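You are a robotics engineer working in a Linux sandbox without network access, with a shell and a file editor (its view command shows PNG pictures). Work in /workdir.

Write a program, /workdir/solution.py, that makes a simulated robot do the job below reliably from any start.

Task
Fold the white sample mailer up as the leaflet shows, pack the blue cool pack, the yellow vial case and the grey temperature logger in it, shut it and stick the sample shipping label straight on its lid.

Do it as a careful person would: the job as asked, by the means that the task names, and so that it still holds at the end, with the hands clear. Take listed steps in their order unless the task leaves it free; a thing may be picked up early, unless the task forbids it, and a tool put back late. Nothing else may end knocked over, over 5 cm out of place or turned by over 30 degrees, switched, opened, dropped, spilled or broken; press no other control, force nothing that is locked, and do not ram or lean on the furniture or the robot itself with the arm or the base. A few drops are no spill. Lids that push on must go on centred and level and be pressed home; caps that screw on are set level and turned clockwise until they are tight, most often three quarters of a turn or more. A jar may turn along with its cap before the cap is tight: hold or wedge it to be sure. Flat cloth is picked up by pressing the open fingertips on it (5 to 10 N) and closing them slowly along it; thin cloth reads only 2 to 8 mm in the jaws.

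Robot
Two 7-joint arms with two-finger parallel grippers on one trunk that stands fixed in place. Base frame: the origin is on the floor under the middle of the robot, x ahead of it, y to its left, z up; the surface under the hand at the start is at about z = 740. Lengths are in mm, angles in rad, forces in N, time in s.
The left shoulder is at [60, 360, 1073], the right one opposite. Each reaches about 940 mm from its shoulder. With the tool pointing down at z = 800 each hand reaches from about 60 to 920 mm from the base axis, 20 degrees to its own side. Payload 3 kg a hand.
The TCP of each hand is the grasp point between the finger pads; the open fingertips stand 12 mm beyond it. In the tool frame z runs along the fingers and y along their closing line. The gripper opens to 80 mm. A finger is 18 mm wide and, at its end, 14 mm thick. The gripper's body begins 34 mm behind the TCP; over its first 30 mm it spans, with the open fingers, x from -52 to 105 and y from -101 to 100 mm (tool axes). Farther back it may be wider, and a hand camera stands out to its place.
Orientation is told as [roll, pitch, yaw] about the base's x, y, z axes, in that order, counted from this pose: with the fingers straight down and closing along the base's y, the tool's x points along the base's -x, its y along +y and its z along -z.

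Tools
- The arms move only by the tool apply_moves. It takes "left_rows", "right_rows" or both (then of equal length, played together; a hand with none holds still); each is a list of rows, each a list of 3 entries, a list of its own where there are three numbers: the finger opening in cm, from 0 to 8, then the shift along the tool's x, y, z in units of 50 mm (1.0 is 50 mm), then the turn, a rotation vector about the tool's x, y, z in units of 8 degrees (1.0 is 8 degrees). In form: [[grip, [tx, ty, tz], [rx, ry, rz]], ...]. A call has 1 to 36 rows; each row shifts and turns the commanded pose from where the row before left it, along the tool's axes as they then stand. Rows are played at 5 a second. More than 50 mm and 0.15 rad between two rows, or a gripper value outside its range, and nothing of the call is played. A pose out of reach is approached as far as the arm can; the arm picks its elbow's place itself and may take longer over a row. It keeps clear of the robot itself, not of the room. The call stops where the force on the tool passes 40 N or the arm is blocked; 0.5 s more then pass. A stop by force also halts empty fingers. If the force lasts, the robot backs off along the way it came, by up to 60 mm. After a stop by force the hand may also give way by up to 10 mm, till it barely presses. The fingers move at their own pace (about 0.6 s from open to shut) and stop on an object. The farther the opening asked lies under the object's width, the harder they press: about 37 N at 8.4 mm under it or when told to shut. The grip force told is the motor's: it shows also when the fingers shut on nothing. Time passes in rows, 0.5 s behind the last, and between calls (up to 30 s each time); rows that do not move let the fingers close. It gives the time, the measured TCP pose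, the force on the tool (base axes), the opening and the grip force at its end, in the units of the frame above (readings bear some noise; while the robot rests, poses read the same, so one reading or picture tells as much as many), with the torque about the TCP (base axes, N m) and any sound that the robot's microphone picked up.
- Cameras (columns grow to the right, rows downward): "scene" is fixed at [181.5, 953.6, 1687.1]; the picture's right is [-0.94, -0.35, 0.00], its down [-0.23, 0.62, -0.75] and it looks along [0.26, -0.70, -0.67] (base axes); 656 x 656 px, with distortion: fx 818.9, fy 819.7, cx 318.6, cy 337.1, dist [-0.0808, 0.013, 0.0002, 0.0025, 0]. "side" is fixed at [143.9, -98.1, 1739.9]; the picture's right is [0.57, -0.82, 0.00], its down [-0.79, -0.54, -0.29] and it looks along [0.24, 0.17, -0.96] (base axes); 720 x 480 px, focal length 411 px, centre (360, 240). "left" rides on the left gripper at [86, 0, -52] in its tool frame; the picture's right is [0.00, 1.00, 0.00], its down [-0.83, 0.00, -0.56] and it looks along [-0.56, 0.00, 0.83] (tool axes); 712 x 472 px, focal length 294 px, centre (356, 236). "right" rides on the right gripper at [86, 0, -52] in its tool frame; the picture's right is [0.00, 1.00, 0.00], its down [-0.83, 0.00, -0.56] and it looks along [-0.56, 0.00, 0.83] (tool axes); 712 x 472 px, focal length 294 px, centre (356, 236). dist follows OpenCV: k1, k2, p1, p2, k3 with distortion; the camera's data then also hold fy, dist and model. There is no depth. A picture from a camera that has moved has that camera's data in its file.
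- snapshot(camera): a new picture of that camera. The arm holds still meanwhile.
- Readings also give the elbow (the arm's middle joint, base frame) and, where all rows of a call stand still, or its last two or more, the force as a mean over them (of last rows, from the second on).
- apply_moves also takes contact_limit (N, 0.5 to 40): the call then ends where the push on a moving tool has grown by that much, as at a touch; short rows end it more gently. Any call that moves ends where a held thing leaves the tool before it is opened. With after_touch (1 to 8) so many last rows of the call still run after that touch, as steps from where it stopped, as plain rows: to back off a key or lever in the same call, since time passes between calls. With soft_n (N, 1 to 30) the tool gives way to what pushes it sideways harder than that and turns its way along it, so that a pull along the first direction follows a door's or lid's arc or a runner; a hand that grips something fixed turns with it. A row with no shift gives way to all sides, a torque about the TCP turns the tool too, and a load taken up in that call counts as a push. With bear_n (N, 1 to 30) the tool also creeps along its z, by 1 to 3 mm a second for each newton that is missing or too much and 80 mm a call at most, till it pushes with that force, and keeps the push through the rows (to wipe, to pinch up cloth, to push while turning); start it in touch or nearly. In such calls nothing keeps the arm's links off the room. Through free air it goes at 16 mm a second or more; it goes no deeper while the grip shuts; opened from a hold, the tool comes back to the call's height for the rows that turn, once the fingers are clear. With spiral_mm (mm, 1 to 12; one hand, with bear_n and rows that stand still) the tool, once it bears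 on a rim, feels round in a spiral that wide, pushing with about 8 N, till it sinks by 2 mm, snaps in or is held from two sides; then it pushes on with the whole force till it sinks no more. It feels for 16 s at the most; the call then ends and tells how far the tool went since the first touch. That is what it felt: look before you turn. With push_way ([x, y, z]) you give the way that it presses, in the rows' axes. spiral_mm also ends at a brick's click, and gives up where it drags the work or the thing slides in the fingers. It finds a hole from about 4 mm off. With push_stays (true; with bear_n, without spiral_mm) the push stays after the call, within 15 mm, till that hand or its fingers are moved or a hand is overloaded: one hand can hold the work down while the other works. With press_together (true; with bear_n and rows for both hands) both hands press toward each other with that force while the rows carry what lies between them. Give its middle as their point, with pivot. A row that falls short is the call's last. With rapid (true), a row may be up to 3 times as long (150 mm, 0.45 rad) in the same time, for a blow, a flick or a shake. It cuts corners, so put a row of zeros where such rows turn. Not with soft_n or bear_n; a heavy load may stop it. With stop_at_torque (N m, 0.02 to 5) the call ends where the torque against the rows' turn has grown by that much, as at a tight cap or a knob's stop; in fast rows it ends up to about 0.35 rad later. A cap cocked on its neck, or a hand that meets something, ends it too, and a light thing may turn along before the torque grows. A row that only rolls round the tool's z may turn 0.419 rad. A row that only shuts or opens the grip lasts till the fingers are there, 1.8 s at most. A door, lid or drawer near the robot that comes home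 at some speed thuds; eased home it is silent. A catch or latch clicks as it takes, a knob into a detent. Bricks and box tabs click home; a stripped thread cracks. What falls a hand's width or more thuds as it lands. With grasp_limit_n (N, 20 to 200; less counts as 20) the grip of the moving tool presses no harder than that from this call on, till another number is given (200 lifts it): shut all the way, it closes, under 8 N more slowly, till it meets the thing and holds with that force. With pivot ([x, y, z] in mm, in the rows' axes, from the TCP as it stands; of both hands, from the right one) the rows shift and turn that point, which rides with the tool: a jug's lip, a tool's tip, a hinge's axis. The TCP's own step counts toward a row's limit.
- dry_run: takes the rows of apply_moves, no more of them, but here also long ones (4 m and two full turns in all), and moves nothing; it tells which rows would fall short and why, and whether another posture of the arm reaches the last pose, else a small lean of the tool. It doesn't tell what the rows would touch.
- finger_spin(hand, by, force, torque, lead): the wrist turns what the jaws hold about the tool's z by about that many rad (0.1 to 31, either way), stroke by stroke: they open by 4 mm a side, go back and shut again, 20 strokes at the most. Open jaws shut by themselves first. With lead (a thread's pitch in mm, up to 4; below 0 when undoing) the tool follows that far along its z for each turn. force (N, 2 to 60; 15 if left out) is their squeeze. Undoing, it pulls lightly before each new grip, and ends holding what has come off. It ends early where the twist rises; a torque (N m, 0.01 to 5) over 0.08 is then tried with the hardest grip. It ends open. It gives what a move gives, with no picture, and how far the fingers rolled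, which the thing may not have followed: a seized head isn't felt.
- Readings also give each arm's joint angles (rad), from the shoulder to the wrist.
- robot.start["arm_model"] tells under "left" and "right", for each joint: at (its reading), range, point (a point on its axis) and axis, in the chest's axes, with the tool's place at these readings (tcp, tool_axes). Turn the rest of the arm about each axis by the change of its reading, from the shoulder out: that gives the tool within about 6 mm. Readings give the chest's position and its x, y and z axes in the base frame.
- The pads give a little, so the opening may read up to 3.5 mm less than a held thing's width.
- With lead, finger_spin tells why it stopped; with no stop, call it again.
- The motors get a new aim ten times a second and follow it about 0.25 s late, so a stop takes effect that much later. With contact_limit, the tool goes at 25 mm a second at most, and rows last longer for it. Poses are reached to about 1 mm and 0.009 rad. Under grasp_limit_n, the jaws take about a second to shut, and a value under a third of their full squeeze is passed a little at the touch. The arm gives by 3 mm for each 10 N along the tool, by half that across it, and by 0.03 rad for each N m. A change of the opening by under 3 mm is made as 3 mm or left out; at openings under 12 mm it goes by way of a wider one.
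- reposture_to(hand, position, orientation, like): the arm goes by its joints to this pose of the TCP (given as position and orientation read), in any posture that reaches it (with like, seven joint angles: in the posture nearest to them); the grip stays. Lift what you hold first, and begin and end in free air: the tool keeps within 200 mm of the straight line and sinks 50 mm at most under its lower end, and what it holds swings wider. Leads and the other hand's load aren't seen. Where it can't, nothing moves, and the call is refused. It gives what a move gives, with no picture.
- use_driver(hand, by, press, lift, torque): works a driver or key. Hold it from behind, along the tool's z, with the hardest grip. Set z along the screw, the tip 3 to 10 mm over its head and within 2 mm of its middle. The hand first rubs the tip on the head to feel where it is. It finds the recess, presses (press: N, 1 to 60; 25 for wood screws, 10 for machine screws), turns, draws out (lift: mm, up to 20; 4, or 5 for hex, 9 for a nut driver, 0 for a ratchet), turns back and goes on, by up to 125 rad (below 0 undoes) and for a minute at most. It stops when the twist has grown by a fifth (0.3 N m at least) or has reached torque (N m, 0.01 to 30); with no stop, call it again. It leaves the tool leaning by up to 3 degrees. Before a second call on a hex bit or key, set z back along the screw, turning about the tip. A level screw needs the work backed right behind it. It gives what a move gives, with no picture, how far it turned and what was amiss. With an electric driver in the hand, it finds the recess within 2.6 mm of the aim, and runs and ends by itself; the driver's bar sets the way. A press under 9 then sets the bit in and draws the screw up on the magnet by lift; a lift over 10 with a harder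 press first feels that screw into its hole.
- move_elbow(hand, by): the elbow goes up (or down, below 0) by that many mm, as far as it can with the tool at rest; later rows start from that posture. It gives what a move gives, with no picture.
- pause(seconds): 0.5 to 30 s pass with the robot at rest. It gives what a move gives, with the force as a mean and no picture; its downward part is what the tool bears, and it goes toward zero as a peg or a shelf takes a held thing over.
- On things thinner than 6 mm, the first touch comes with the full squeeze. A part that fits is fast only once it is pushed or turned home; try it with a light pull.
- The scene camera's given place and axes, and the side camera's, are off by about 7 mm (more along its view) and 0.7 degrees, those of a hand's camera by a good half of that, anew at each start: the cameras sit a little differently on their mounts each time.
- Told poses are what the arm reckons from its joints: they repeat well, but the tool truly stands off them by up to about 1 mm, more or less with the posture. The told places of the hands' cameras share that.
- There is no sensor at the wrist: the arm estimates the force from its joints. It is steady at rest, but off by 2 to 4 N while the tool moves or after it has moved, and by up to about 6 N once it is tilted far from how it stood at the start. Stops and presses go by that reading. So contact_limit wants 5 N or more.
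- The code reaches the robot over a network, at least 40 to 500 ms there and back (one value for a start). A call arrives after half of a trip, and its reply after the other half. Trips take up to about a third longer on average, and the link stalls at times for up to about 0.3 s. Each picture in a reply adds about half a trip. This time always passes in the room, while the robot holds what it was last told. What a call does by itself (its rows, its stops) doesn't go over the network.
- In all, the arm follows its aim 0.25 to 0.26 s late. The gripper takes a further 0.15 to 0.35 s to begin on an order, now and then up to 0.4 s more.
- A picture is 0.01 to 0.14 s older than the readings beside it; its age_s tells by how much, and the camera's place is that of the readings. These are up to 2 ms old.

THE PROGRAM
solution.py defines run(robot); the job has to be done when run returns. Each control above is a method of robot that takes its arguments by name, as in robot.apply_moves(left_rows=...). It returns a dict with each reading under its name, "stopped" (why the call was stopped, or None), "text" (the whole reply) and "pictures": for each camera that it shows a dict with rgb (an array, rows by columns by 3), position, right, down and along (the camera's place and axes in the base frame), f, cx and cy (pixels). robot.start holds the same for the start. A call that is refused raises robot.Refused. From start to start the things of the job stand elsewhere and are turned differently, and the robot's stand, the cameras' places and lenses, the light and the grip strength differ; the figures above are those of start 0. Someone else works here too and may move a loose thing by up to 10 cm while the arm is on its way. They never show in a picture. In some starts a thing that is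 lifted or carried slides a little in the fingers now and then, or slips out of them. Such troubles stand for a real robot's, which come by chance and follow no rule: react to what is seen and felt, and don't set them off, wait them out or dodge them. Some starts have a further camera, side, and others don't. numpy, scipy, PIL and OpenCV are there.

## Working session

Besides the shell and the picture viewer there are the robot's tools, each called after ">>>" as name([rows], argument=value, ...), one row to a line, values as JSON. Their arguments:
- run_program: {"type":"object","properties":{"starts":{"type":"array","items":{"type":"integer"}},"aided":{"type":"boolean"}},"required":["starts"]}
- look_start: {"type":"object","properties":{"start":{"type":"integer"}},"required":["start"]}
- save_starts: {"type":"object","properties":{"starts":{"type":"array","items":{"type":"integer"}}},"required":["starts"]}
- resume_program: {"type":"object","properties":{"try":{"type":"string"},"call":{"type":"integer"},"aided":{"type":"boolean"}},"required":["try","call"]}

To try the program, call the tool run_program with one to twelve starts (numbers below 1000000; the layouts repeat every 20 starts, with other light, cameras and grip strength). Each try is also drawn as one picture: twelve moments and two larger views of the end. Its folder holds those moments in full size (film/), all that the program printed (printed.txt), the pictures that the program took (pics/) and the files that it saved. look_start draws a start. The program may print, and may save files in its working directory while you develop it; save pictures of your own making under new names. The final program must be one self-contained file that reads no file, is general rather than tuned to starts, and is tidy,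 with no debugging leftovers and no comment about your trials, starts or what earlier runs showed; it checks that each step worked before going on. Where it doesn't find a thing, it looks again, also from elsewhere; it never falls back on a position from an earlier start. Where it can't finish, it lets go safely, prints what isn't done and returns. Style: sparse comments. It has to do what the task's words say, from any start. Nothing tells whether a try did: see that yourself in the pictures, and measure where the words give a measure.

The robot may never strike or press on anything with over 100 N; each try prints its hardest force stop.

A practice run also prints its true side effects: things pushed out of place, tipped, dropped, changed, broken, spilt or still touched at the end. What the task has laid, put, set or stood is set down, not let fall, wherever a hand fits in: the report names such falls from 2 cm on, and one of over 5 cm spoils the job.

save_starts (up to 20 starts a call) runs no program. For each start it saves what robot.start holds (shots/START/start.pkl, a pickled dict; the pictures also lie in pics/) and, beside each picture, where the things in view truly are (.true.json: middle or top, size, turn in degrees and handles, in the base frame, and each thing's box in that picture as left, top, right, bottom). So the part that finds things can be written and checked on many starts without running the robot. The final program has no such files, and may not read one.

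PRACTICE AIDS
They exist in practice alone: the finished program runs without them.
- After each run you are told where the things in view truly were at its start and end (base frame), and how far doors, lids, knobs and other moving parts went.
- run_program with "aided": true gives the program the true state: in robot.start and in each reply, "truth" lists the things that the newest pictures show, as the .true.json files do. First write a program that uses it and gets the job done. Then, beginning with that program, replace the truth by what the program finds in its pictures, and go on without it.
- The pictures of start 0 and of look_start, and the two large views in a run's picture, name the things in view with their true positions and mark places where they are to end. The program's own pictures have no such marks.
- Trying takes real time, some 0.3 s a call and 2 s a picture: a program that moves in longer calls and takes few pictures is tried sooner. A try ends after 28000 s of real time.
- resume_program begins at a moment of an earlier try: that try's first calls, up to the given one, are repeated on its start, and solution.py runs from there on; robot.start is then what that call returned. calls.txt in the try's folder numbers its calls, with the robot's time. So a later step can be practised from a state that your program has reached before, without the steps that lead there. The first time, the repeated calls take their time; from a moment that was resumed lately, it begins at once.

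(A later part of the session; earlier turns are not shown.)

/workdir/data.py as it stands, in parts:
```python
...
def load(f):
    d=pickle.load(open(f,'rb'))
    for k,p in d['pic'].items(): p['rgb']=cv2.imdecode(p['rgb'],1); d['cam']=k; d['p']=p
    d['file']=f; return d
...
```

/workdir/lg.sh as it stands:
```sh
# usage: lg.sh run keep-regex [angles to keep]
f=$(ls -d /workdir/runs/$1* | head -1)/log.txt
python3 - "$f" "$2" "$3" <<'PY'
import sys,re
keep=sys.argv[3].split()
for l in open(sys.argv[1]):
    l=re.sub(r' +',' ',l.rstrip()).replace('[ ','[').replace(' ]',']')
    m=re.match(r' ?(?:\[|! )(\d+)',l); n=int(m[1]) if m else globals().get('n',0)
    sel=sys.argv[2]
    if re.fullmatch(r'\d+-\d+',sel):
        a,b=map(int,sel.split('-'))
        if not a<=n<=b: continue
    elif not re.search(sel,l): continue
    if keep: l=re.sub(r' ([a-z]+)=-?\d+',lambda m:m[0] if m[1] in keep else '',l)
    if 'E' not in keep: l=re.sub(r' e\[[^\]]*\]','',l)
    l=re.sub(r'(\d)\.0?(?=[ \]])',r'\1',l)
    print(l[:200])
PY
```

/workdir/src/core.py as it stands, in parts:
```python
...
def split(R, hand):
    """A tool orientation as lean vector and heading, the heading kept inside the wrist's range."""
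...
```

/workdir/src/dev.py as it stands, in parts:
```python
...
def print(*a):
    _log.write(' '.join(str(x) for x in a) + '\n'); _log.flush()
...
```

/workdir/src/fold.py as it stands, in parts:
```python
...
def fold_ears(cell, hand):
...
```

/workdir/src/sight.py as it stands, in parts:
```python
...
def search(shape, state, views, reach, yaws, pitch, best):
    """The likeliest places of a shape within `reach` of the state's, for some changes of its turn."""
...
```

```bash
cd /workdir; for d in runs/095_start*; do echo "== $d"; grep -E "roll_side:(1189|1191|1192|1193)\]|^  = .* (rw|lw)=" $d/log.txt | sed -E 's/ +/ /g; s/ e\[[^]]*\]//g; s/ (fw|bw|lfe|lbe|rfe|rbe|l|tf|llw|rlw)=-?[0-9]+//g; s/\[ /[/g' | cut -c1-170 | head -12; done | head -150
```

```text
== runs/095_start120
 = 0.81 [547.4 175.4 -90.4] rw=33 err [-0.6 0.6] 0.4 
[254 t=625 roll_side:1189] l[-92.1 -0.2 64.1] F[3 1 14] g44 r[282.9 -7.8 140.2] F[-1 0 2] g80 | box [-0.6 0.6 1. ] y0.4 t0
[255 t=627 roll_side:1191] l[-91.9 -0.3 64.1] F[3 2 12] g44 r[262.6 -7.8 50. ] F[2 -1 1] g80 | box [-0.6 0.6 1. ] y0.4 t0 rwt=1
[256 t=632 roll_side:1192] l[-91.8 -0.1 64.1] F[3 2 15] g44 r[147.9 -9. 121.7] F[0 0 1] g80 | box [-0.6 0.6 1. ] y0.4 t0 riw=5 row=86 rwt=6
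[257 t=636 roll_side:1193] l[-91.4 -0.4 64.2] F[4 2 15] g44 r[103.2 -8.4 46.6] F[-3 0 2] g80 | box [0.4 0.6 1. ] y0.4 t0 riw=88 row=86 rwt=52
 = 0.76 [547.8 174.8 -90. ] f=88 b=89 rw=89 rt=90 ri=89 err [-0.2 0.2] 0.0 lfe:88/78
 = 0.81 [545.7 173.8 -90. ] lw=31 err [-0.2 0.3] -0.0 
[309 t=755 roll_side:1189] l[-285.5 -7.8 137.6] F[3 -1 1] g80 r[57.8 -56.2 47.7] F[2 -3 8] g3 | box [-1.2 1.3 1. ] y-0.0 t0 liw=1 riw=91 row=90 rwt=89
[310 t=756 roll_side:1191] l[-265.5 -8.7 47.6] F[3 0 0] g80 r[57.6 -55.9 47.7] F[2 -3 8] g3 | box [-1.2 1.3 2. ] y-0.0 t0 liw=1 lwt=1 riw=91 row=90 rwt=89
[311 t=761 roll_side:1192] l[-149. -7.8 120.9] F[2 0 -1] g80 r[57.5 -55.9 47.5] F[1 -1 7] g3 | box [-1.2 1.3 2. ] y-0.0 t0 liw=5 low=86 lwt=6 riw=91 row=90 rwt=89
[312 t=766 roll_side:1193] l[-103.9 -7.7 45.5] F[3 0 3] g80 r[57.2 -55.8 47.4] F[0 -1 8] g3 | box [-1.2 1.3 2. ] y-0.0 t0 liw=84 low=86 lwt=58 riw=91 row=90 rwt=89
 = 0.76 [545. 173.7 -89.7] f=91 b=89 lw=90 lt=90 li=88 err [-0.3 1. ] -0.3 
== runs/095_start122
 = 0.80 [504.7 31.3 -89.4] rw=32 err [-0.7 0.3] 0.4 
[219 t=527 roll_side:1189] l[-91.6 0.4 64.5] F[1 -1 13] g44 r[283.7 -8.2 139.5] F[-1 2 2] g80 | box [-0.7 0.3 1. ] y0.4 t0 riw=1
[220 t=529 roll_side:1191] l[-91.4 0.6 64.4] F[0 -1 15] g44 r[264.9 -8.6 48.5] F[-1 1 0] g80 | box [-0.7 0.3 1. ] y0.4 t0 riw=1
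[221 t=533 roll_side:1192] l[-91.5 0.5 64.5] F[1 -1 15] g44 r[149.2 -8.5 121.5] F[1 1 0] g80 | box [-0.7 0.3 2. ] y0.4 t0 riw=5 row=85 rwt=6
[222 t=538 roll_side:1193] l[-91.3 0.1 64.5] F[2 -1 15] g44 r[104.8 -8.4 46. ] F[-2 2 4] g80 | box [-0.7 0.3 1. ] y0.4 t0 riw=85 row=86 rwt=58
 = 0.75 [504.7 31.4 -89.4] f=89 b=91 rw=89 rt=90 ri=88 err [-0.6 0.3] 0.4 
 = 0.79 [503. 31.9 -89.4] lw=31 err [-0.1 0. ] 0.4 
[268 t=637 roll_side:1189] l[-285.8 -8.7 138.3] F[-1 0 2] g80 r[57.3 -55.7 47.8] F[-1 -1 12] g3 | box [-1.1 0. 2. ] y0.4 t0 liw=1 riw=90 row=90 rwt=89
[269 t=638 roll_side:1191] l[-265. -8.3 48.6] F[0 0 0] g80 r[57.3 -55.7 47.7] F[0 0 12] g3 | box [-1.1 0. 2. ] y0.4 t0 liw=1 lwt=1 riw=90 row=90 rwt=89
[270 t=642 roll_side:1192] l[-148.6 -7.9 121.5] F[-2 -1 -1] g80 r[57.3 -55.7 47.7] F[-1 0 12] g3 | box [-1.1 1. 2. ] y0.4 t0 liw=5 low=87 lwt=5 riw=90 row=90 rwt=89
[271 t=647 roll_side:1193] l[-103.2 -7.4 46.8] F[2 1 4] g80 r[57.4 -55.4 47.6] F[-1 2 10] g3 | box [-1.1 1. 2. ] y0.4 t0 liw=93 low=85 lwt=46 riw=90 row=90 rwt=89
 = 0.75 [502.6 31.6 -89.3] f=90 b=90 lw=90 lt=89 li=88 err [-0.4 0.4] 0.3 
== runs/095_start123
 = 0.81 [543.9 64.8 -89.9] rw=32 err [-1.2 0.1] -0.1 
[219 t=564 roll_side:1189] l[-92.4 0.7 63.8] F[-1 1 13] g37 r[283.1 -8.2 139. ] F[1 1 1] g80 | box [-0.2 -0.9 1. ] y-0.1 t0 riw=1
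[220 t=566 roll_side:1191] l[-92.3 0.7 63.8] F[-1 1 14] g37 r[264.5 -8.3 48.7] F[1 3 1] g80 | box [-0.2 -0.9 1. ] y-0.1 t0 riw=1 rwt=1
[221 t=570 roll_side:1192] l[-92.1 0.6 63.8] F[0 1 14] g37 r[149.5 -7.8 121.9] F[2 3 -2] g80 | box [-0.2 -0.9 1. ] y-0.1 t0 riw=1 rwt=1
[222 t=574 roll_side:1193] l[-91.9 0.6 63.7] F[-1 1 14] g37 r[105.4 -8.1 45.4] F[0 4 0] g80 | box [-0.2 -0.9 1. ] y-0.1 t0 riw=1 row=18 rwt=1
 = 0.76 [543.1 62.9 -89.1] f=78 b=77 rw=15 rt=3 ri=-1 err [-0.1 -0.1] 0.1 lfe:87/76
[257 t=668 roll_side:1189] l[-91.5 1.6 65. ] F[0 4 14] g44 r[298.7 -8.3 115.4] F[2 0 -2] g80 | box [0.9 -2.1 2. ] y0.1 t0 riw=1
[258 t=669 roll_side:1191] l[-91.5 1.6 64.9] F[-1 3 14] g44 r[278.7 -7.8 23.9] F[1 1 -1] g80 | box [0.9 -2.1 2. ] y0.1 t0 riw=1
[259 t=674 roll_side:1192] l[-91.4 1.2 64.8] F[-2 2 14] g44 r[149.1 -7.6 119.8] F[4 2 -1] g80 | box [0.9 -2.1 2. ] y1.1 t0 riw=6 row=85 rwt=6
[260 t=679 roll_side:1193] l[-91.3 1. 64.7] F[-1 1 14] g44 r[104.9 -8.3 44.9] F[1 3 3] g80 | box [0.9 -2.1 1. ] y1.1 t0 riw=67 row=87 rwt=76
 = 0.74 [541.7 61.7 -89. ] f=81 b=90 rw=90 rt=88 ri=89 err [-0.3 0.3] -0.0 lfe:87/70 rt:88/70 ri:89/109
[297 t=775 roll_side:1189] l[-91.9 -2.2 65.5] F[-3 -3 14] g38 r[256.1 -8. 156.8] F[2 2 0] g80 | box [14.8 8. 1. ] y-5.0 t0 rwt=48
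== runs/095_start124
 = 0.77 [555.2 183.8 -89.7] rw=31 err [-1.2 0.8] -0.3 
[244 t=637 roll_side:1189] l[-91.9 0.9 64.7] F[-2 -5 15] g43 r[285.3 -8. 137.6] F[1 -2 0] g80 | box [-1.2 0.8 1. ] y-0.3 t0 riw=1
[245 t=638 roll_side:1191] l[-91.8 0.8 64.8] F[-1 -3 12] g44 r[266.4 -8. 48.2] F[1 0 -2] g80 | box [-1.2 0.8 1. ] y-0.3 t0 riw=1
[246 t=644 roll_side:1192] l[-91.9 0.9 64.6] F[-2 -4 15] g43 r[150.1 -8.3 122.2] F[1 0 -2] g80 | box [-1.2 0.8 2. ] y-0.3 t0 riw=5 row=84 rwt=6
[247 t=648 roll_side:1193] l[-91.5 0.6 64.7] F[-1 -5 14] g43 r[103.1 -6.7 49.8] F[-3 2 2] g80 | box [-0.2 0.8 1. ] y-0.3 t0 riw=101 row=85 rwt=36
 = 0.72 [555. 182.7 -89.6] f=91 b=91 rw=90 rt=90 ri=89 err [-0.3 1. ] -0.4 lfe:89/79
 = 0.73 [554.5 183.4 -90. ] lw=27 err [-0.6 0.5] -0.0 
[289 t=754 roll_side:1189] l[-291. -7.1 133.4] F[2 -1 0] g80 r[57.6 -56.2 46.8] F[1 -4 7] g3 | box [-0.6 -0.5 1. ] y-0.0 t0 liw=1 riw=91 row=90 rwt=88
[290 t=755 roll_side:1191] l[-269.6 -8.1 44.6] F[0 -2 1] g80 r[57.6 -56.2 46.8] F[1 -3 6] g3 | box [-0.6 0.5 2. ] y-0.0 t0 liw=1 lwt=1 riw=91 row=90 rwt=88
[291 t=760 roll_side:1192] l[-149. -8. 122.5] F[-1 0 0] g80 | box [-0.6 0.5 2. ] y-0.0 t0 liw=5 low=86 lwt=6 riw=91 row=90 rwt=88
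[292 t=765 roll_side:1193] l[-103.7 -7.9 47.6] F[2 1 3] g80 | box [-1.6 -0.5 1. ] y-0.0 t0 liw=95 low=85 lwt=43 riw=91 row=90 rwt=88
 = 0.76 [552.9 184.2 -89.5] f=89 b=90 lw=91 lt=90 li=89 err [-0.7 1.1] -0.5 
== runs/095_start126
 = 0.79 [496.5 -4.9 -88.2] rw=27 err [1.1 -0.5] 0.2 
[239 t=620 roll_side:1189] l[-91.9 1.5 64.5] F[-5 2 15] g37 r[289.8 -9. 134.8] F[-1 0 0] g80 | box [1.1 -0.5 1. ] y0.2 t0 riw=1
[240 t=622 roll_side:1191] l[-91.9 1.3 64.7] F[-5 3 12] g37 r[270.3 -8.2 43.8] F[1 0 0] g80 | box [1.1 -0.5 1. ] y0.2 t0 riw=1
[241 t=626 roll_side:1192] l[-91.8 1.2 64.5] F[-5 1 14] g36 r[148.9 -7.1 120.5] F[1 1 -1] g80 | box [1.1 -0.5 2. ] y0.2 t0 riw=5 row=86 rwt=6
[242 t=631 roll_side:1193] l[-91.5 0.7 64.6] F[-4 1 15] g36 r[105.6 -7.9 44.7] F[0 -1 2] g80 | box [1.1 -0.5 1. ] y0.2 t0 riw=78 row=86 rwt=66
 = 0.73 [496.1 -4.2 -88.4] f=89 b=91 rw=89 rt=90 ri=89 err [0.8 -0.2] 0.4 lfe:75/64
 = 0.77 [498.6 1.4 -91. ] lw=1 err [1.4 -0.6] -0.0 lfe:75/66
 = 0.77 [502.2 11.7 -92.9] lw=1 err [1.8 -1.1] -0.1 
 = 0.78 [505.7 22.3 -95.3] lw=1 err [1.3 -0.6] 0.3 
 = 0.78 [498.7 16.6 -92.4] lw=1 err [1.7 -0.7] 0.4 
== runs/095_start127
 = 0.83 [489.9 75.8 -89.3] rw=32 err [-1.2 0.2] 0.3 
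[250 t=550 roll_side:1189] l[-92. -0.1 64.4] F[-3 -1 14] g44 r[284.2 -7.6 139.3] F[0 3 2] g80 | box [-1.2 0.2 1. ] y0.3 t0 riw=1
[251 t=551 roll_side:1191] l[-91.8 -0. 64.4] F[-2 0 13] g44 r[264.6 -8.1 47.5] F[1 2 1] g80 | box [-1.2 0.2 1. ] y0.3 t0 riw=1
[252 t=555 roll_side:1192] l[-91.9 -0.2 64.4] F[-2 -1 13] g44 r[148.4 -8.4 120.9] F[-1 0 0] g80 | box [-1.2 0.2 2. ] y0.3 t0 riw=5 row=85 rwt=6
[253 t=560 roll_side:1193] l[-91.4 -0.1 64.6] F[-1 -1 14] g44 r[104.4 -9.7 44.7] F[-2 0 3] g80 | box [-1.2 0.2 1. ] y0.3 t0 riw=68 row=87 rwt=77
 = 0.78 [490.7 74.3 -88.8] f=89 b=90 rw=90 rt=88 ri=88 err [-0.6 0.3] -0.2 lfe:85/76
 = 0.80 [490.1 75.4 -89.3] lw=26 err [-1.6 -0. ] 0.3 
[304 t=664 roll_side:1189] l[-291.3 -9. 132.9] F[1 -1 2] g80 r[57.2 -56.4 49.1] F[-1 -2 11] g3 | box [-1.6 -1. 2. ] y0.3 t0 liw=1 riw=91 row=90 rwt=88
[305 t=665 roll_side:1191] l[-271.3 -7. 44.2] F[1 0 2] g80 r[57.3 -56.2 48.9] F[0 -3 11] g3 | box [-1.6 -1. 1. ] y0.3 t0 liw=1 lwt=1 riw=91 row=90 rwt=88
[306 t=670 roll_side:1192] l[-149. -7.1 121.5] F[0 -1 2] g80 r[57.2 -56.1 48.9] F[0 -2 10] g3 | box [-1.6 -1. 2. ] y0.3 t0 liw=5 low=86 lwt=6 riw=91 row=90 rwt=88
[307 t=674 roll_side:1193] l[-104.7 -7.7 45.7] F[1 0 3] g80 r[57.4 -55.7 48.8] F[0 -1 11] g3 | box [-1.6 -0. 1. ] y0.3 t0 liw=69 low=87 lwt=73 riw=91 row=90 rwt=88
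 = 0.80 [489.4 74.4 -89.1] f=90 b=90 lw=88 lt=90 li=89 err [-1.6 -0.4] 0.1 
== runs/095_start131
 = 0.80 [506.8 24.8 -89.7] rw=30 err [0.8 0.2] -0.3 
[229 t=564 roll_side:1189] l[-91.5 0.7 64.2] F[-3 -5 12] g43 r[285.7 -8.5 138.3] F[0 2 1] g80 | box [0.8 0.2 1. ] y-0.3 t0 riw=1
[230 t=566 roll_side:1191] l[-91.3 0.7 64.1] F[-3 -4 14] g43 r[266.4 -7.8 46.5] F[0 1 0] g80 | box [0.8 0.2 1. ] y-0.3 t0 riw=1
[231 t=570 roll_side:1192] l[-100.1 3.7 64.3] F[-18 -1 13] g44 r[157.1 -8.4 121. ] F[20 -2 5] g75 | box [-20.2 0.3 5. ] y-0.3 t2 low=2 riw=9 rwt=8
[232 t=575 roll_side:1193] l[-93. 1.9 64. ] F[-2 -3 5] g43 r[111.7 -6.8 70.9] F[0 1 3] g80 | box [-19.2 -4.7 1. ] y-3.3 t0 riw=10 row=71 rwt=96
 = 0.73 [514.8 41.4 -93.3] f=73 b=76 rw=68 rt=-0 ri=-0 err [1.3 0.3] 0.3 rw:68/41 rt:-0/55
[279 t=663 roll_side:1189] l[-91.9 0.3 63.9] F[-4 -4 14] g44 r[257.5 -8. 156.7] F[-1 3 2] g80 | box [1.2 0.7 1. ] y-0.1 t0 riw=2
[280 t=664 roll_side:1191] l[-91.8 0.3 63.9] F[-3 -4 14] g44 r[236.8 -8. 66.8] F[-3 1 2] g80 | box [1.2 0.7 1. ] y-0.1 t0 riw=2 rwt=55
[281 t=668 roll_side:1192] l[-91.7 0.3 63.8] F[-3 -4 13] g44 r[148.8 -8.5 120.8] F[0 -1 1] g80 | box [1.2 0.7 1. ] y-0.1 t0 riw=2 row=41 rwt=55
[282 t=673 roll_side:1193] l[-91.7 0.3 63.9] F[-3 -4 13] g44 r[105.1 -8.3 45.3] F[2 1 1] g80 | box [1.2 0.7 1. ] y-0.1 t0 riw=8 row=19 rwt=91
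 = 0.72 [508.8 54.9 -97.4] f=77 b=76 rw=43 rt=24 ri=-0 err [1.9 0.4] 0.4 rfe:88/69 rt:24/94 ri:-0/-16
[344 t=829 roll_side:1189] l[-91.4 0.9 64.2] F[-1 -2 13] g44 r[266. -7.9 147.1] F[-3 1 1] g80 | box [0.8 0.7 1. ] y0.1 t0 riw=-16
== runs/095_start132
 = 0.79 [485.2 185.3 -91.1] rw=28 err [0.3 -0.2] 0.1 
[238 t=564 roll_side:1189] l[-92.9 0.5 65. ] F[-2 1 14] g43 r[288.7 -7.8 136.5] F[0 -1 -3] g80 | box [0.3 -0.2 1. ] y0.1 t0 riw=1
[239 t=566 roll_side:1191] l[-92.8 0.6 64.9] F[-1 0 15] g43 r[268.1 -9.1 45.2] F[1 0 -1] g80 | box [0.3 -0.2 1. ] y0.1 t0 riw=1 rwt=1
[240 t=570 roll_side:1192] l[-92.7 0.5 64.9] F[0 1 14] g43 r[148. -8.3 121.3] F[1 1 -2] g80 | box [-0.7 -0.2 2. ] y0.1 t0 riw=5 row=86 rwt=6
[241 t=575 roll_side:1193] l[-92.6 0.5 64.5] F[1 2 15] g43 r[103.9 -7.5 45.7] F[0 -2 -1] g80 | box [-0.7 -0.2 1. ] y0.1 t0 riw=67 row=87 rwt=75
 = 0.76 [485.6 186. -91.3] f=89 b=88 rw=90 rt=90 ri=88 err [-0.1 0.4] 0.3 
 = 0.78 [485.2 187.2 -91.3] lw=28 err [0.2 -0.2] 0.3 
[283 t=665 roll_side:1189] l[-289.5 -7.6 135.3] F[1 0 1] g80 r[58.4 -56.4 48.2] F[2 -3 8] g3 | box [-0.8 -1.2 1. ] y0.3 t0 liw=1 riw=91 row=90 rwt=89
[284 t=666 roll_side:1191] l[-268.9 -7.7 44.4] F[-1 2 1] g80 r[58.4 -56.3 48.2] F[2 -3 7] g3 | box [-0.8 -1.2 1. ] y0.3 t0 liw=1 lwt=1 riw=91 row=90 rwt=89
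[285 t=671 roll_side:1192] l[-149.7 -7.8 121.6] F[-1 0 0] g80 | box [-0.8 -0.2 1. ] y0.3 t0 liw=5 low=85 lwt=6 riw=91 row=90 rwt=89
[286 t=675 roll_side:1193] l[-104.9 -7.4 45.5] F[1 -1 1] g80 r[57.9 -55.7 48. ] F[0 -1 8] g3 | box [-0.8 -0.2 2. ] y0.3 t0 liw=86 low=86 lwt=57 riw=91 row=90 rwt=89
 = 0.76 [484.6 186.9 -91.6] f=91 b=89 lw=90 lt=89 li=89 err [-1.1 0.4] -0.4 
== runs/095_start135
 = 0.79 [492.4 -22. -91.2] rw=29 err [-1. 0.6] 0.2 
[242 t=642 roll_side:1189] l[-92.3 1.1 63.9] F[-1 -2 15] g38 r[286.2 -8.3 137.5] F[-2 -1 2] g80 | box [-0.9 -0.4 1. ] y0.2 t0 riw=1
[243 t=644 roll_side:1191] l[-92.1 0.9 63.9] F[0 -2 14] g38 r[267.2 -8.4 46.5] F[1 0 1] g80 | box [-0.9 -0.4 1. ] y0.2 t0 riw=1
[244 t=649 roll_side:1192] l[-91.9 0.9 63.8] F[1 -3 14] g38 r[148.4 -7.1 120.9] F[1 -1 1] g80 | box [-0.9 -0.4 2. ] y0.2 t0 riw=5 row=85 rwt=6
[245 t=654 roll_side:1193] l[-91.7 1. 63.5] F[1 -1 14] g38 r[104.6 -8. 44.7] F[0 0 2] g80 | box [-0.9 -0.4 1. ] y0.2 t0 riw=79 row=87 rwt=66
 = 0.73 [490.5 -22.7 -91.3] f=90 b=89 rw=90 rt=90 ri=88 err [-0.7 0.5] 0.3 
 = 0.74 [492.4 -21.4 -92.1] lw=27 err [-1.5 0.6] 0.1 
[291 t=761 roll_side:1189] l[-290.8 -8.9 133.2] F[0 0 0] g80 r[57.4 -56. 47.9] F[1 -2 14] g3 | box [-1.5 1.6 1. ] y0.1 t0 liw=1 riw=90 row=90 rwt=90
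[292 t=763 roll_side:1191] l[-270.2 -8.1 44.3] F[0 0 0] g80 r[57.6 -55.8 48. ] F[0 -2 14] g3 | box [-1.5 1.6 1. ] y0.1 t0 liw=1 lwt=1 riw=90 row=90 rwt=90
[293 t=768 roll_side:1192] l[-148.1 -7.9 121.4] F[-1 0 -1] g80 r[57.7 -55.9 47.9] F[-1 0 12] g3 | box [-1.5 1.6 2. ] y0.1 t0 liw=5 low=86 lwt=6 riw=90 row=90 rwt=90
[294 t=773 roll_side:1193] l[-104.6 -8.8 45.2] F[2 0 1] g80 r[57.7 -55.8 47.9] F[0 -1 14] g3 | box [-0.5 1.6 1. ] y0.1 t0 liw=87 low=86 lwt=56 riw=90 row=90 rwt=90
 = 0.76 [492.9 -21.6 -92.3] f=91 b=89 lw=89 lt=89 li=88 err [-0.6 1.1] 0.3 
== runs/095_start136
 = 0.82 [490.8 -21. -90.7] rw=32 err [-0. 0.2] -0.3 
[284 t=623 roll_side:1189] l[-91.6 -0.3 63.6] F[-2 -1 14] g43 r[283.4 -7.2 138.8] F[0 0 0] g80 | box [-0. 0.2 1. ] y-0.3 t0 riw=1
[285 t=625 roll_side:1191] l[-91.6 -0.4 63.6] F[-2 -1 14] g43 r[264.3 -8.8 48.9] F[0 -1 1] g80 | box [-0. 0.2 1. ] y-0.3 t0 riw=1 rwt=1
[286 t=629 roll_side:1192] l[-91.5 -0.5 63.6] F[-1 -1 14] g43 r[149.5 -8.9 121.6] F[1 0 -1] g80 | box [-0. 0.2 2. ] y-0.3 t0 riw=5 row=86 rwt=6
[287 t=634 roll_side:1193] l[-91.3 -0.6 63.6] F[-1 -1 14] g43 r[104.9 -9.5 45.7] F[0 0 1] g80 | box [-0. 0.2 1. ] y-0.3 t0 riw=76 row=86 rwt=67
 = 0.75 [490.9 -20.1 -90.6] f=89 b=90 rw=90 rt=90 ri=89 err [-0.1 0.1] 0.6 
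 = 0.79 [490.6 -19.4 -90.6] lw=32 err [0.5 0.4] 0.6 
[333 t=726 roll_side:1189] l[-284.7 -7.8 138.1] F[0 1 -1] g80 r[57. -56. 48.3] F[-2 -3 10] g3 | box [0.6 -0.6 2. ] y0.6 t0 liw=1 riw=90 row=90 rwt=90
[334 t=727 roll_side:1191] l[-263.5 -8. 49.2] F[-1 1 0] g80 r[57. -55.9 48.3] F[-1 -2 11] g3 | box [0.6 -0.6 1. ] y0.6 t0 liw=1 lwt=1 riw=90 row=90 rwt=90
[335 t=732 roll_side:1192] l[-148.4 -8.4 121.7] F[-1 -1 -1] g80 r[57.1 -55.9 48.2] F[-2 -1 8] g3 | box [0.6 -0.6 2. ] y0.6 t0 liw=5 low=86 lwt=6 riw=90 row=90 rwt=90
[336 t=736 roll_side:1193] l[-103.1 -8.1 46.6] F[2 1 0] g80 r[57.1 -55.6 48.2] F[-1 -2 12] g3 | box [0.5 0.4 2. ] y-0.4 t0 liw=88 low=86 lwt=53 riw=90 row=90 rwt=90
 = 0.80 [489.6 -20.2 -90.4] f=90 b=90 lw=90 lt=90 li=89 err [-0.2 0.4] 0.4 
== runs/095_start137
 = 0.78 [560.3 121.7 -88.9] rw=32 err [1.7 -0.4] -0.1 
[236 t=538 roll_side:1189] l[-92.7 -0. 63.8] F[-1 2 14] g37 r[282.4 -8.9 138.5] F[1 0 0] g80 | box [1.7 -0.4 1. ] y-0.1 t0 riw=1
[237 t=539 roll_side:1191] l[-92.6 -0. 63.8] F[-1 2 14] g37 r[264.8 -7.8 48.7] F[-1 -1 -2] g80 | box [1.7 -0.4 1. ] y-0.1 t0 riw=1 rwt=1
[238 t=544 roll_side:1192] l[-92.6 -0.3 63.9] F[-1 1 14] g37 r[149. -7.7 121.4] F[0 -2 -1] g80 | box [0.7 -0.4 2. ] y-0.1 t0 riw=5 row=86 rwt=6
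[239 t=549 roll_side:1193] l[-92.4 0.1 63.9] F[0 0 15] g37 r[104.9 -8.1 46.3] F[0 0 1] g80 | box [0.7 -0.4 1. ] y-0.1 t0 riw=70 row=87 rwt=73
 = 0.76 [560.4 120.3 -88.8] f=89 b=90 rw=90 rt=89 ri=88 err [1.3 -0.5] -0.2 lfe:87/74 rbe:81/90
 = 0.80 [561.9 122.1 -89.2] lw=24 err [1.1 0.1] 0.2 
[295 t=668 roll_side:1189] l[-292.5 -8. 131.4] F[0 -1 -1] g80 | box [0. -0.9 1. ] y0.2 t0 liw=1 riw=92 row=90 rwt=88
[296 t=669 roll_side:1191] l[-272.6 -7.2 41.9] F[1 -1 -2] g80 r[57.6 -56.4 47.7] F[2 -3 5] g3 | box [0. -0.9 1. ] y0.2 t0 liw=1 riw=92 row=90 rwt=88
[297 t=673 roll_side:1192] l[-148.8 -7.8 121.4] F[0 0 -3] g80 | box [0.1 0.1 2. ] y0.2 t0 liw=6 low=85 lwt=6 riw=92 row=90 rwt=88
[298 t=678 roll_side:1193] l[-104.5 -7.6 45.1] F[4 1 2] g80 r[57.3 -56.3 47.6] F[0 -2 7] g3 | box [0.1 0.1 1. ] y0.2 t0 liw=87 low=86 lwt=57 riw=92 row=90 rwt=88
 = 0.76 [561.1 121.7 -88.8] f=90 b=91 lw=89 lt=90 li=89 err [0.7 -0.1] -0.2 
== runs/095_start139
 = 0.79 [489.1 -1.4 -90. ] rw=29 err [-1.4 -0.1] 0.0 
[233 t=525 roll_side:1189] l[-92.4 1. 64.5] F[5 3 15] g38 r[287.7 -8.1 137.1] F[0 0 3] g80 | box [-1.4 -0.1 1. ] y0.0 t0 riw=1
[234 t=526 roll_side:1191] l[-92.4 1. 64.5] F[5 3 14] g38 r[267.3 -8.3 45.5] F[0 1 3] g80 | box [-1.4 -0.1 1. ] y0.0 t0 riw=1
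[235 t=531 roll_side:1192] l[-92.6 0.6 64.4] F[5 2 14] g38 r[148.5 -8.6 120.2] F[3 1 3] g80 | box [-2.4 -0.1 2. ] y0.0 t0 riw=5 row=85 rwt=6
[236 t=536 roll_side:1193] l[-92.4 0.6 64.1] F[6 2 15] g38 r[104.1 -9.3 44.7] F[0 0 3] g80 | box [-2.4 -0.1 1. ] y0.0 t0 riw=66 row=87 rwt=79
 = 0.74 [489.2 -1.5 -89.7] f=90 b=90 rw=90 rt=90 ri=88 err [-1.5 0.8] -0.3 lfe:88/79 rbe:81/90
 = 0.79 [489.3 0.2 -89.7] lw=28 err [-0.8 -0.3] -0.3 
[282 t=627 roll_side:1189] l[-289.1 -8.6 135.2] F[2 -1 3] g80 r[58.1 -54.9 47.9] F[0 -1 14] g3 | box [-0.8 0.7 1. ] y-0.3 t0 liw=1 riw=89 row=90 rwt=90
```

View /workdir/runs/095_start131/film.png

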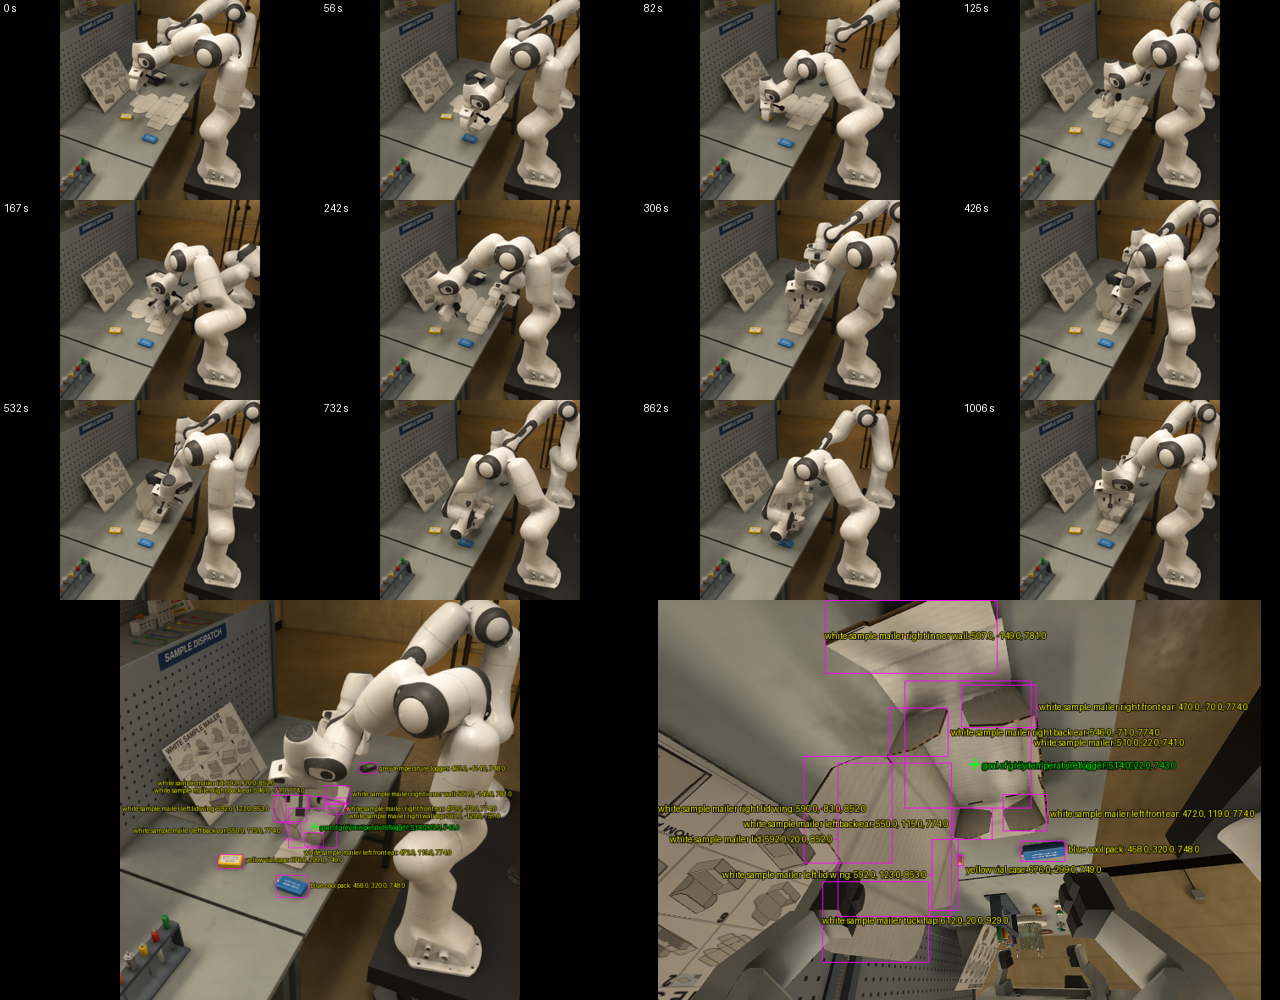

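```bash
cd /workdir; cat > sq.py <<'E'
import sys,re,glob
for pat in sys.argv[1:]:
  for d in sorted(glob.glob(f'runs/{pat}*')):
    L=open(d+'/log.txt').read().split('\n'); out=[]; side=None; n=0
    for l in L:
        if l.startswith('STEP'):
            side='r' if 'locking the right' in l else 'l' if 'locking the left' in l else None
            if side: out.append(f'\n {side}:'); n=0
        elif side and 'click' in l: out.append('CLICK')
        elif side and 'stopped' in l and 'held thing' not in l: out.append('STOP')
        elif side and 'roll_side' in l:
            a=dict(re.findall(r' (\w+)=(-?\d+)',l)); m=re.search(side+r'\[([^\]]*)\] e\[[^\]]*\] F\[([^\]]*)\] g(\d+)',l)
            if m and side+'wt' in a and int(a.get(side+'iw',0))>15 and n<7:
                n+=1; out.append(f"{a[side+'wt']}/{a.get(side+'iw')}f{a.get('fw','')}b{a.get('bw','')}(z{float(m[1].split()[2]):.0f},F{m[2].split()[2]},g{m[3]})")
    print(d[5:],*out)
E
python3 sq.py 095_start12[0347] 095_start13[27] 094_start11[2693] 094_start108
```

```text
095_start120 
 r: 52/88fb(z47,F2,g80) 70/74fb(z46,F2,g30) 76/73fb(z32,F2,g36) 80/80fb(z33,F0,g25) 70/110fb(z35,F1,g9) 71/109fb(z34,F12,g9) 71/109fb(z34,F25,g9) STOP CLICK 
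 l: 58/84f90b(z46,F3,g80) 68/76f90b(z45,F0,g32) 76/74f90b(z30,F2,g36) 79/83f90b(z32,F-1,g24) 77/103f90b(z33,F0,g9) 77/103f90b(z32,F12,g9) 77/103f90b(z32,F27,g9) CLICK
095_start123 
 r: 76/67fb(z45,F3,g80) 80/63fb(z44,F1,g32) 87/63fb(z30,F1,g36) 91/71fb(z31,F-3,g24) 69/111fb(z34,F-1,g9) 69/111fb(z34,F16,g9) 70/110fb(z33,F29,g9) STOP STOP STOP STOP
095_start124 
 r: 36/101fb(z50,F2,g80) 66/78fb(z47,F-1,g32) 71/79fb(z31,F0,g36) 78/86fb(z32,F-2,g25) 75/105fb(z34,F-3,g9) 76/104fb(z32,F8,g9) 76/104fb(z32,F20,g9) CLICK 
 l: 43/95f90b(z48,F3,g80) 64/76f90b(z47,F0,g32) 73/76f90b(z32,F2,g36) 77/84f90b(z33,F-1,g24) 70/110f90b(z35,F-2,g9) 70/110f90b(z35,F15,g9) 73/108f90b(z34,F27,g9) CLICK
095_start127 
 r: 77/68fb(z45,F3,g80) 80/64fb(z45,F4,g32) 79/71fb(z30,F4,g36) 80/85fb(z31,F1,g23) 69/111fb(z33,F0,g9) 69/111fb(z32,F15,g9) 70/110fb(z32,F28,g9) CLICK 
 l: 73/69f90b(z46,F3,g80) 78/66f90b(z46,F1,g30) 86/63f90b(z31,F1,g36) 90/72f90b(z32,F-1,g23) 70/111f90b(z34,F-1,g9) 69/111f90b(z34,F19,g9) 72/108f90b(z34,F33,g9) CLICK
095_start132 
 r: 75/67fb(z46,F-1,g80) 80/63fb(z46,F-1,g32) 85/64fb(z32,F0,g36) 92/70fb(z33,F0,g24) 71/109fb(z35,F-2,g9) 71/109fb(z35,F13,g9) CLICK 80/100fb(z34,F24,g9) 
 l: 57/86f90b(z46,F1,g80) 69/75f90b(z46,F-1,g30) 76/73f90b(z31,F0,g36) 79/82f90b(z33,F-1,g24) 69/111f90b(z34,F-2,g9) 69/111f90b(z34,F16,g9) CLICK 81/100f90b(z32,F27,g9) STOP
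095_start137 
 r: 73/70fb(z46,F1,g80) 80/64fb(z46,F-1,g32) 84/65fb(z32,F1,g36) 90/72fb(z33,F0,g23) 70/111fb(z35,F-1,g9) 69/111fb(z35,F14,g9) 70/110fb(z35,F27,g9) CLICK 
 l: 57/87f90b(z45,F2,g80) 69/76f90b(z45,F2,g30) 74/76f90b(z31,F2,g36) 80/83f90b(z32,F-2,g23) 70/110f90b(z34,F-4,g9) 70/110f90b(z34,F12,g9) 71/109f90b(z33,F26,g9) CLICK
094_start112 
 r: 70/75fb(z46,F3,g80) 67/79fb(z45,F3,g32) 65/86fb(z30,F3,g36) 66/99fb(z32,F1,g22) 66/114fb(z33,F0,g9) 67/113fb(z32,F11,g9) 67/113fb(z32,F25,g9) STOP
094_start113 
 r: 99/42fb(z46,F3,g80) 98/44fb(z46,F1,g32) 98/51fb(z31,F2,g36) 98/62fb(z32,F0,g25) 98/62fb(z32,F1,g25) 73/107fb(z35,F3,g9) 75/105fb(z34,F18,g9) CLICK 
 l: 99/40f90b(z47,F4,g80) 98/40f90b(z46,F1,g32) 98/49f90b(z31,F3,g36) 91/72f90b(z33,F2,g21) 71/109f90b(z34,F3,g9) 76/104f90b(z34,F19,g9) CLICK 81/100f90b(z30,F24,g9)
094_start116 
 r: STOP STOP 99/41fb(z46,F2,g80) 98/44fb(z46,F1,g32) 98/51fb(z31,F1,g36) 98/62fb(z32,F-1,g24) 71/109fb(z34,F-2,g9) 72/109fb(z33,F14,g9) 72/108fb(z33,F28,g9) CLICK 
 l: 99/39f90b(z47,F4,g80) 98/41f90b(z46,F2,g32) 98/49f90b(z31,F0,g36) 98/62f90b(z32,F0,g24) 98/62f90b(z32,F0,g24) 71/109f90b(z35,F2,g9) 71/109f90b(z35,F19,g9) STOP CLICK
094_start119 
 r: 71/73fb(z45,F2,g80) 66/82fb(z44,F1,g30) 64/88fb(z30,F1,g36) 64/101fb(z31,F1,g24) 64/116fb(z33,F-2,g9) 64/116fb(z31,F11,g9) 64/116fb(z31,F26,g9) STOP
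094_start108 
 r: 99/43fb(z45,F3,g80) 98/46fb(z44,F3,g31) 98/52fb(z29,F1,g37) 86/79fb(z32,F1,g21) 86/76fb(z32,F-1,g24) 69/111fb(z34,F-1,g9) 69/111fb(z34,F17,g9) CLICK 
 l: 99/40f90b(z47,F2,g80) 98/42f90b(z46,F2,g32) 98/50f90b(z31,F0,g36) 96/65f90b(z32,F-2,g23) 95/66f90b(z31,F-2,g23) 70/110f90b(z34,F-1,g9) 70/110f90b(z34,F16,g9) CLICK
```

```bash
cd /workdir; ./lg.sh 095_start123 "196-213" "fw bw row rwt riw rfe rbe"; python3 - <<'E'
import pickle,glob
for d in sorted(glob.glob('runs/095_start1*')):
    o=[]
    for f in sorted(glob.glob(d+'/shot*.pkl')):
        s=pickle.load(open(f,'rb'))
        if 'creasing the' in s['step'] and 'back' not in s['step'] and 'look' in s['stack']:
            h='right' if 'right' in s['step'] else 'left'
            o.append((f[-8:-4],h[0],s['truth'][h+' outer wall']['now'],h+' outer wall' in s['fresh']))
    print(d[-3:],o[1::2])
E
```

```text
[196 fly:330] l[-58.2 -78.2 136.8] F[-2 0 -1] g41 | box [-0.9 0.1 1] y0 t0 bw=65 fw=76 rfe=87
[198 __init__:988] l[-57.7 -68.1 46.2] F[0 0 1] g40 | box [-0.9 0.1 1] y0 t0 bw=65 fw=76 rbe=78 rfe=87
[199 __init__:989] l[-57.8 -67.2 46.3] F[0 0 0] g3 | box [-0.9 1.1 2] y0 t0 bw=65 fw=76 rbe=78 rfe=87
[200 crease_side:1146] l[16.4 -56.1 160.2] F[-2 -2 -1] g3 | box [0.1 1.1 88] y1 t62 bw=66 fw=89 rfe=87 row=59
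[201 dwell:247] | box [0.1 1.1 88] y1 t62 bw=66 fw=89 rfe=87 row=59
[202 crease_side:1148] l[-57.9 -56.5 48.7] F[0 0 -1] g3 | box [-0.9 0.1 2] y0 t0 bw=66 fw=90 rfe=86
[203 release:1004] l[-58 -67.9 46.9] F[0 1 0] g3 | box [-0.9 0.1 2] y0 t0 bw=66 fw=76 rfe=86
[204 release:1005] l[-57.8 -67.8 46.9] F[0 0 0] g30 | box [-0.9 0.1 1] y0 t0 bw=66 fw=76 rfe=86
[205 release:1006] l[-58.5 -77.5 146.9] F[-1 0 0] g30 | box [-0.9 0.1 1] y0 t0 bw=66 fw=76 rfe=86
[206 both_sides:784] r[137.6 -22.4 212.5] F[2 2 0] g80 | box [-0.9 0.1 1] y0 t0 fw=76 rfe=86 riw=1 rwt=1
[207 fly:325] l[-58.3 -77 280.7] F[1 -1 -2] g30 | box [-0.9 0.1 1] y0 t0 bw=66 fw=76 rbe=78 rfe=86 riw=1 row=30 rwt=1
 fly 208 l 0.3 -0.1 -0 2.5 0.6 0.5 -1.4 -> 0.4 -0.2 -0.1 2.5 0.4 0.7 -1.3 both_sides look
[210 fly:330] l[-139.1 -20.8 211.9] F[-1 1 -1] g80 | box [-0.9 0.1 1] y0 t0 rbe=78 rfe=86 riw=1 row=30 rwt=1
 = 0.81 [543.9 64.8 -89.9] err [-1.2 0.1] -0.1
STEP 7 locking the right wall call 212
[213 roll_side:1185] r[279.1 -20.1 223.1] F[-2 2 0] g80 | box [-1.2 0.1 1] y-0.1 t0 fw=76 riw=1
120 [('0248', 'r', 31.4, True), ('0299', 'l', 0.8, False)]
122 [('0213', 'r', 30.2, True), ('0258', 'l', 0.6, False)]
123 [('0212', 'r', 30.2, True)]
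124 [('0238', 'r', 28.7, True), ('0279', 'l', 0.6, False)]
126 [('0232', 'r', 25.6, True), ('0278', 'l', 0.5, False), ('0295', 'l', 0.5, False), ('0312', 'l', 0.5, False), ('0328', 'l', 0.5, False), ('0345', 'l', 0.5, False)]
127 [('0244', 'r', 29.6, True), ('0294', 'l', 0.8, False)]
131 [('0223', 'r', 28.5, True)]
132 [('0232', 'r', 28.7, True), ('0273', 'l', 0.7, False)]
135 [('0235', 'r', 29.1, True), ('0281', 'l', 0.6, False)]
136 [('0278', 'r', 30.2, True), ('0323', 'l', 0.7, False)]
137 [('0229', 'r', 29.9, True), ('0285', 'l', 0.8, False)]
139 [('0226', 'r', 29.3, True), ('0272', 'l', 0.7, False)]
```

```bash
cd /workdir; python3 - <<'E'
import pickle,glob,numpy as np
np.set_printoptions(precision=2,suppress=True)
for d in sorted(glob.glob('runs/095_start1*')):
    o=[]
    for f in sorted(glob.glob(d+'/shot*.pkl')):
        s=pickle.load(open(f,'rb'))
        if 'left ears' in s['step'] and 'glance' in s['stack']:
            o.append((f[-8:-4],np.array(s['frame']).round(),np.array(s['read']['left_joint angles']),np.array(s['read']['right_joint angles'])))
    print(d[-3:],*o[-1])
E
grep -c "fold_ears.*Jl" runs/09[45]*/log.txt | grep -v ":0"; grep -c "fold_ears.*Jr" runs/09[45]*/log.txt | grep -v ":0"; ./lg.sh 095_start126 "140-152" "fw"; cat k5.py | head -60
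```

```text
120 0181 [548. 176. -90.] [ 0.58 -0.07 -0.79  2.44 -0.07  0.76 -1.72] [ 1.21  0.47 -0.26  2.1   1.32  0.17 -1.9 ]
122 0142 [508.  30. -90.] [ 0.22 -0.18 -0.1   2.59 -0.03  0.74 -1.42] [-0.18  0.38  1.05  2.43  1.61 -0.14 -2.52]
123 0145 [544.  65. -90.] [ 0.29 -0.09 -0.26  2.48 -0.04  0.74 -1.51] [ 0.01  0.38  0.81  2.44  0.8  -0.08 -1.73]
124 0168 [558. 184. -90.] [-0.01 -0.02 -0.21  2.4  -0.01  0.76 -1.78] [ 1.22  0.5  -0.29  2.06  1.25  0.21 -1.82]
126 0152 [499.   0. -87.] [ 0.15 -0.24  0.05  2.65  0.02  0.73 -1.33] [-0.2   0.22  0.99  2.55  1.47  0.05 -2.41]
127 0173 [488.  76. -90.] [-0.97 -0.44  1.    2.63  0.52  0.83 -1.95] [-0.09  0.45  1.08  2.47  1.21 -0.27 -2.07]
131 0156 [509.  25. -90.] [ 0.18 -0.17 -0.05  2.58 -0.01  0.73 -1.43] [-0.14  0.31  0.99  2.49  1.43 -0.07 -2.31]
132 0158 [485. 189. -90.] [-1.19 -0.34  0.95  2.6   0.4   0.78 -2.13] [ 1.02  0.41  0.09  2.2   1.25 -0.04 -1.8 ]
135 0164 [495. -20. -90.] [ 0.17 -0.18  0.07  2.6   0.02  0.73 -1.35] [-0.26  0.2   1.04  2.54  1.81  0.02 -2.7 ]
136 0207 [491. -20. -90.] [ 0.24 -0.2   0.    2.62  0.    0.73 -1.34] [-0.91 -0.58  1.7   2.63  1.88  0.65 -2.4 ]
137 0158 [560. 121. -90.] [-0.05 -0.04 -0.03  2.43  0.    0.75 -1.65] [ 1.34  0.43 -0.49  2.19  1.46  0.3  -2.06]
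139 0155 [493.  -1. -90.] [ 0.28 -0.2  -0.1   2.62 -0.02  0.73 -1.37] [-0.1   0.22  0.93  2.5   1.86 -0.02 -2.72]
runs/095_start126/log.txt:5
[140 dwell:247] r[173.2 0.3 17.5] F[0 -5 17] g76 | box [1 -1.8 2] y1.2 t0
[141 fold_back:1090] l[-164.4 94.2 121.4] F[-3 3 0] g0 r[173.2 0.3 17.5] F[1 -5 18] g76 | box [1 -1.8 2] y1.2 t0
[142 fold_back:1091] l[-252.1 19.2 212.2] F[-2 1 0] g40 r[173.2 0.4 17.5] F[0 -4 17] g76 | box [1.1 -0.8 2] y0.2 t0 fw=77
[143 ease:347] r[172.8 -0.9 36.3] F[-1 -1 -1] g76 | box [1.1 -0.8 2] y0.2 t0 fw=77
[144 both_sides:784] l[-140.3 -21.7 211.1] F[-3 1 0] g80 r[138.2 -21.6 211.2] F[1 0 0] g80 | box [1.1 -0.8 2] y0.2 t0
 = 0.78 [499 0.3 -86.9] err [1.3 -0.1] -0.1
STEP 4 folding the left ears call 146
[147 fold_ears:1119] l[-281.7 -20.9 221.9] F[-2 1 0] g80 | box [1.3 -0.1 2] y-0.1 t0 fw=77
[148 fly:325] r[138.8 -22 279.6] F[0 0 -1] g80 | box [1.3 -0.1 2] y-0.1 t0
 fly 149 r 0.7 0.4 0 2.4 2 0.3 -2.9 -> -0.2 -0.4 0.9 2.6 1.1 0.6 -1.9 __init__ fold_ears
[151 fly:330] r[57.5 -76.3 136.4] F[1 -2 1] g40 | box [1.3 -0.1 2] y-0.1 t0 fw=77
import sys,time,pickle
from lay import truth
exec(open('solution.py').read().split('# ---- development only')[0])
np.set_printoptions(precision=1,suppress=True,linewidth=200)
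edges=[300,450,350,450,400,300,400,250,400,400,300,350,250,350,300,400,400,300,400,350]
tp=lambda t: dict(x=t['centre'][0],y=t['centre'][1],yaw=t['yaw'])
class R0: start=pickle.load(open('shots/3/start.pkl','rb'))
low,high=np.transpose(R0.start['arm_model']['right']['range'])
rng=np.random.default_rng(0)
def elbow(c,q,h='right'):
    model,R,p=R0.start['arm_model'][h],np.eye(3),np.zeros(3)
    for k,(axis,point,angle) in enumerate(zip(model['axis'],model['point'],q-model['at'])):
        point,turn=R@point+p,rot(R@axis,np.degrees(angle))
        if k==3: return point
        R,p=turn@R,turn@(p-point)+point
def sols(c,pose,ey):
    def err(q):
        p,R,_=c.pose_at('right',q); return np.r_[(p-pose[0])/10,10*(R-pose[1]).ravel(),(elbow(c,q)[1]+360-ey)/30,0.02*q[2]]
    out=[]
    for f in (-2.3,-0.8,0.8,2.3):
      for r in (-2.5,-0.5,1.3):
        for b in (-0.3,0.4):
          fit=least_squares(err,(0.5,0.2,0,2.4,f,b,r),bounds=(low,high),max_nfev=40)
          if np.abs(fit.fun[:13]).max()<0.3 and all(np.abs(fit.x[3:]-q[3:]).max()>0.3 for q in out): out.append(fit.x)
    return out
if __name__=='__main__':
  for s in eval(sys.argv[1]):
    T=truth(s); c=Cell(R0); c.feeder=tp(T['sample shipping label']); c.frame(*spot(c.feeder))
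    print('--',s,vec(*spot(c.feeder)))
    for z in (76,270):
      for ey in (-120,-40,40,120,200):
        print(z,ey,*sols(c,at((0,-23 if z<100 else -55,z),tool(0,44,-90),0),ey))
```

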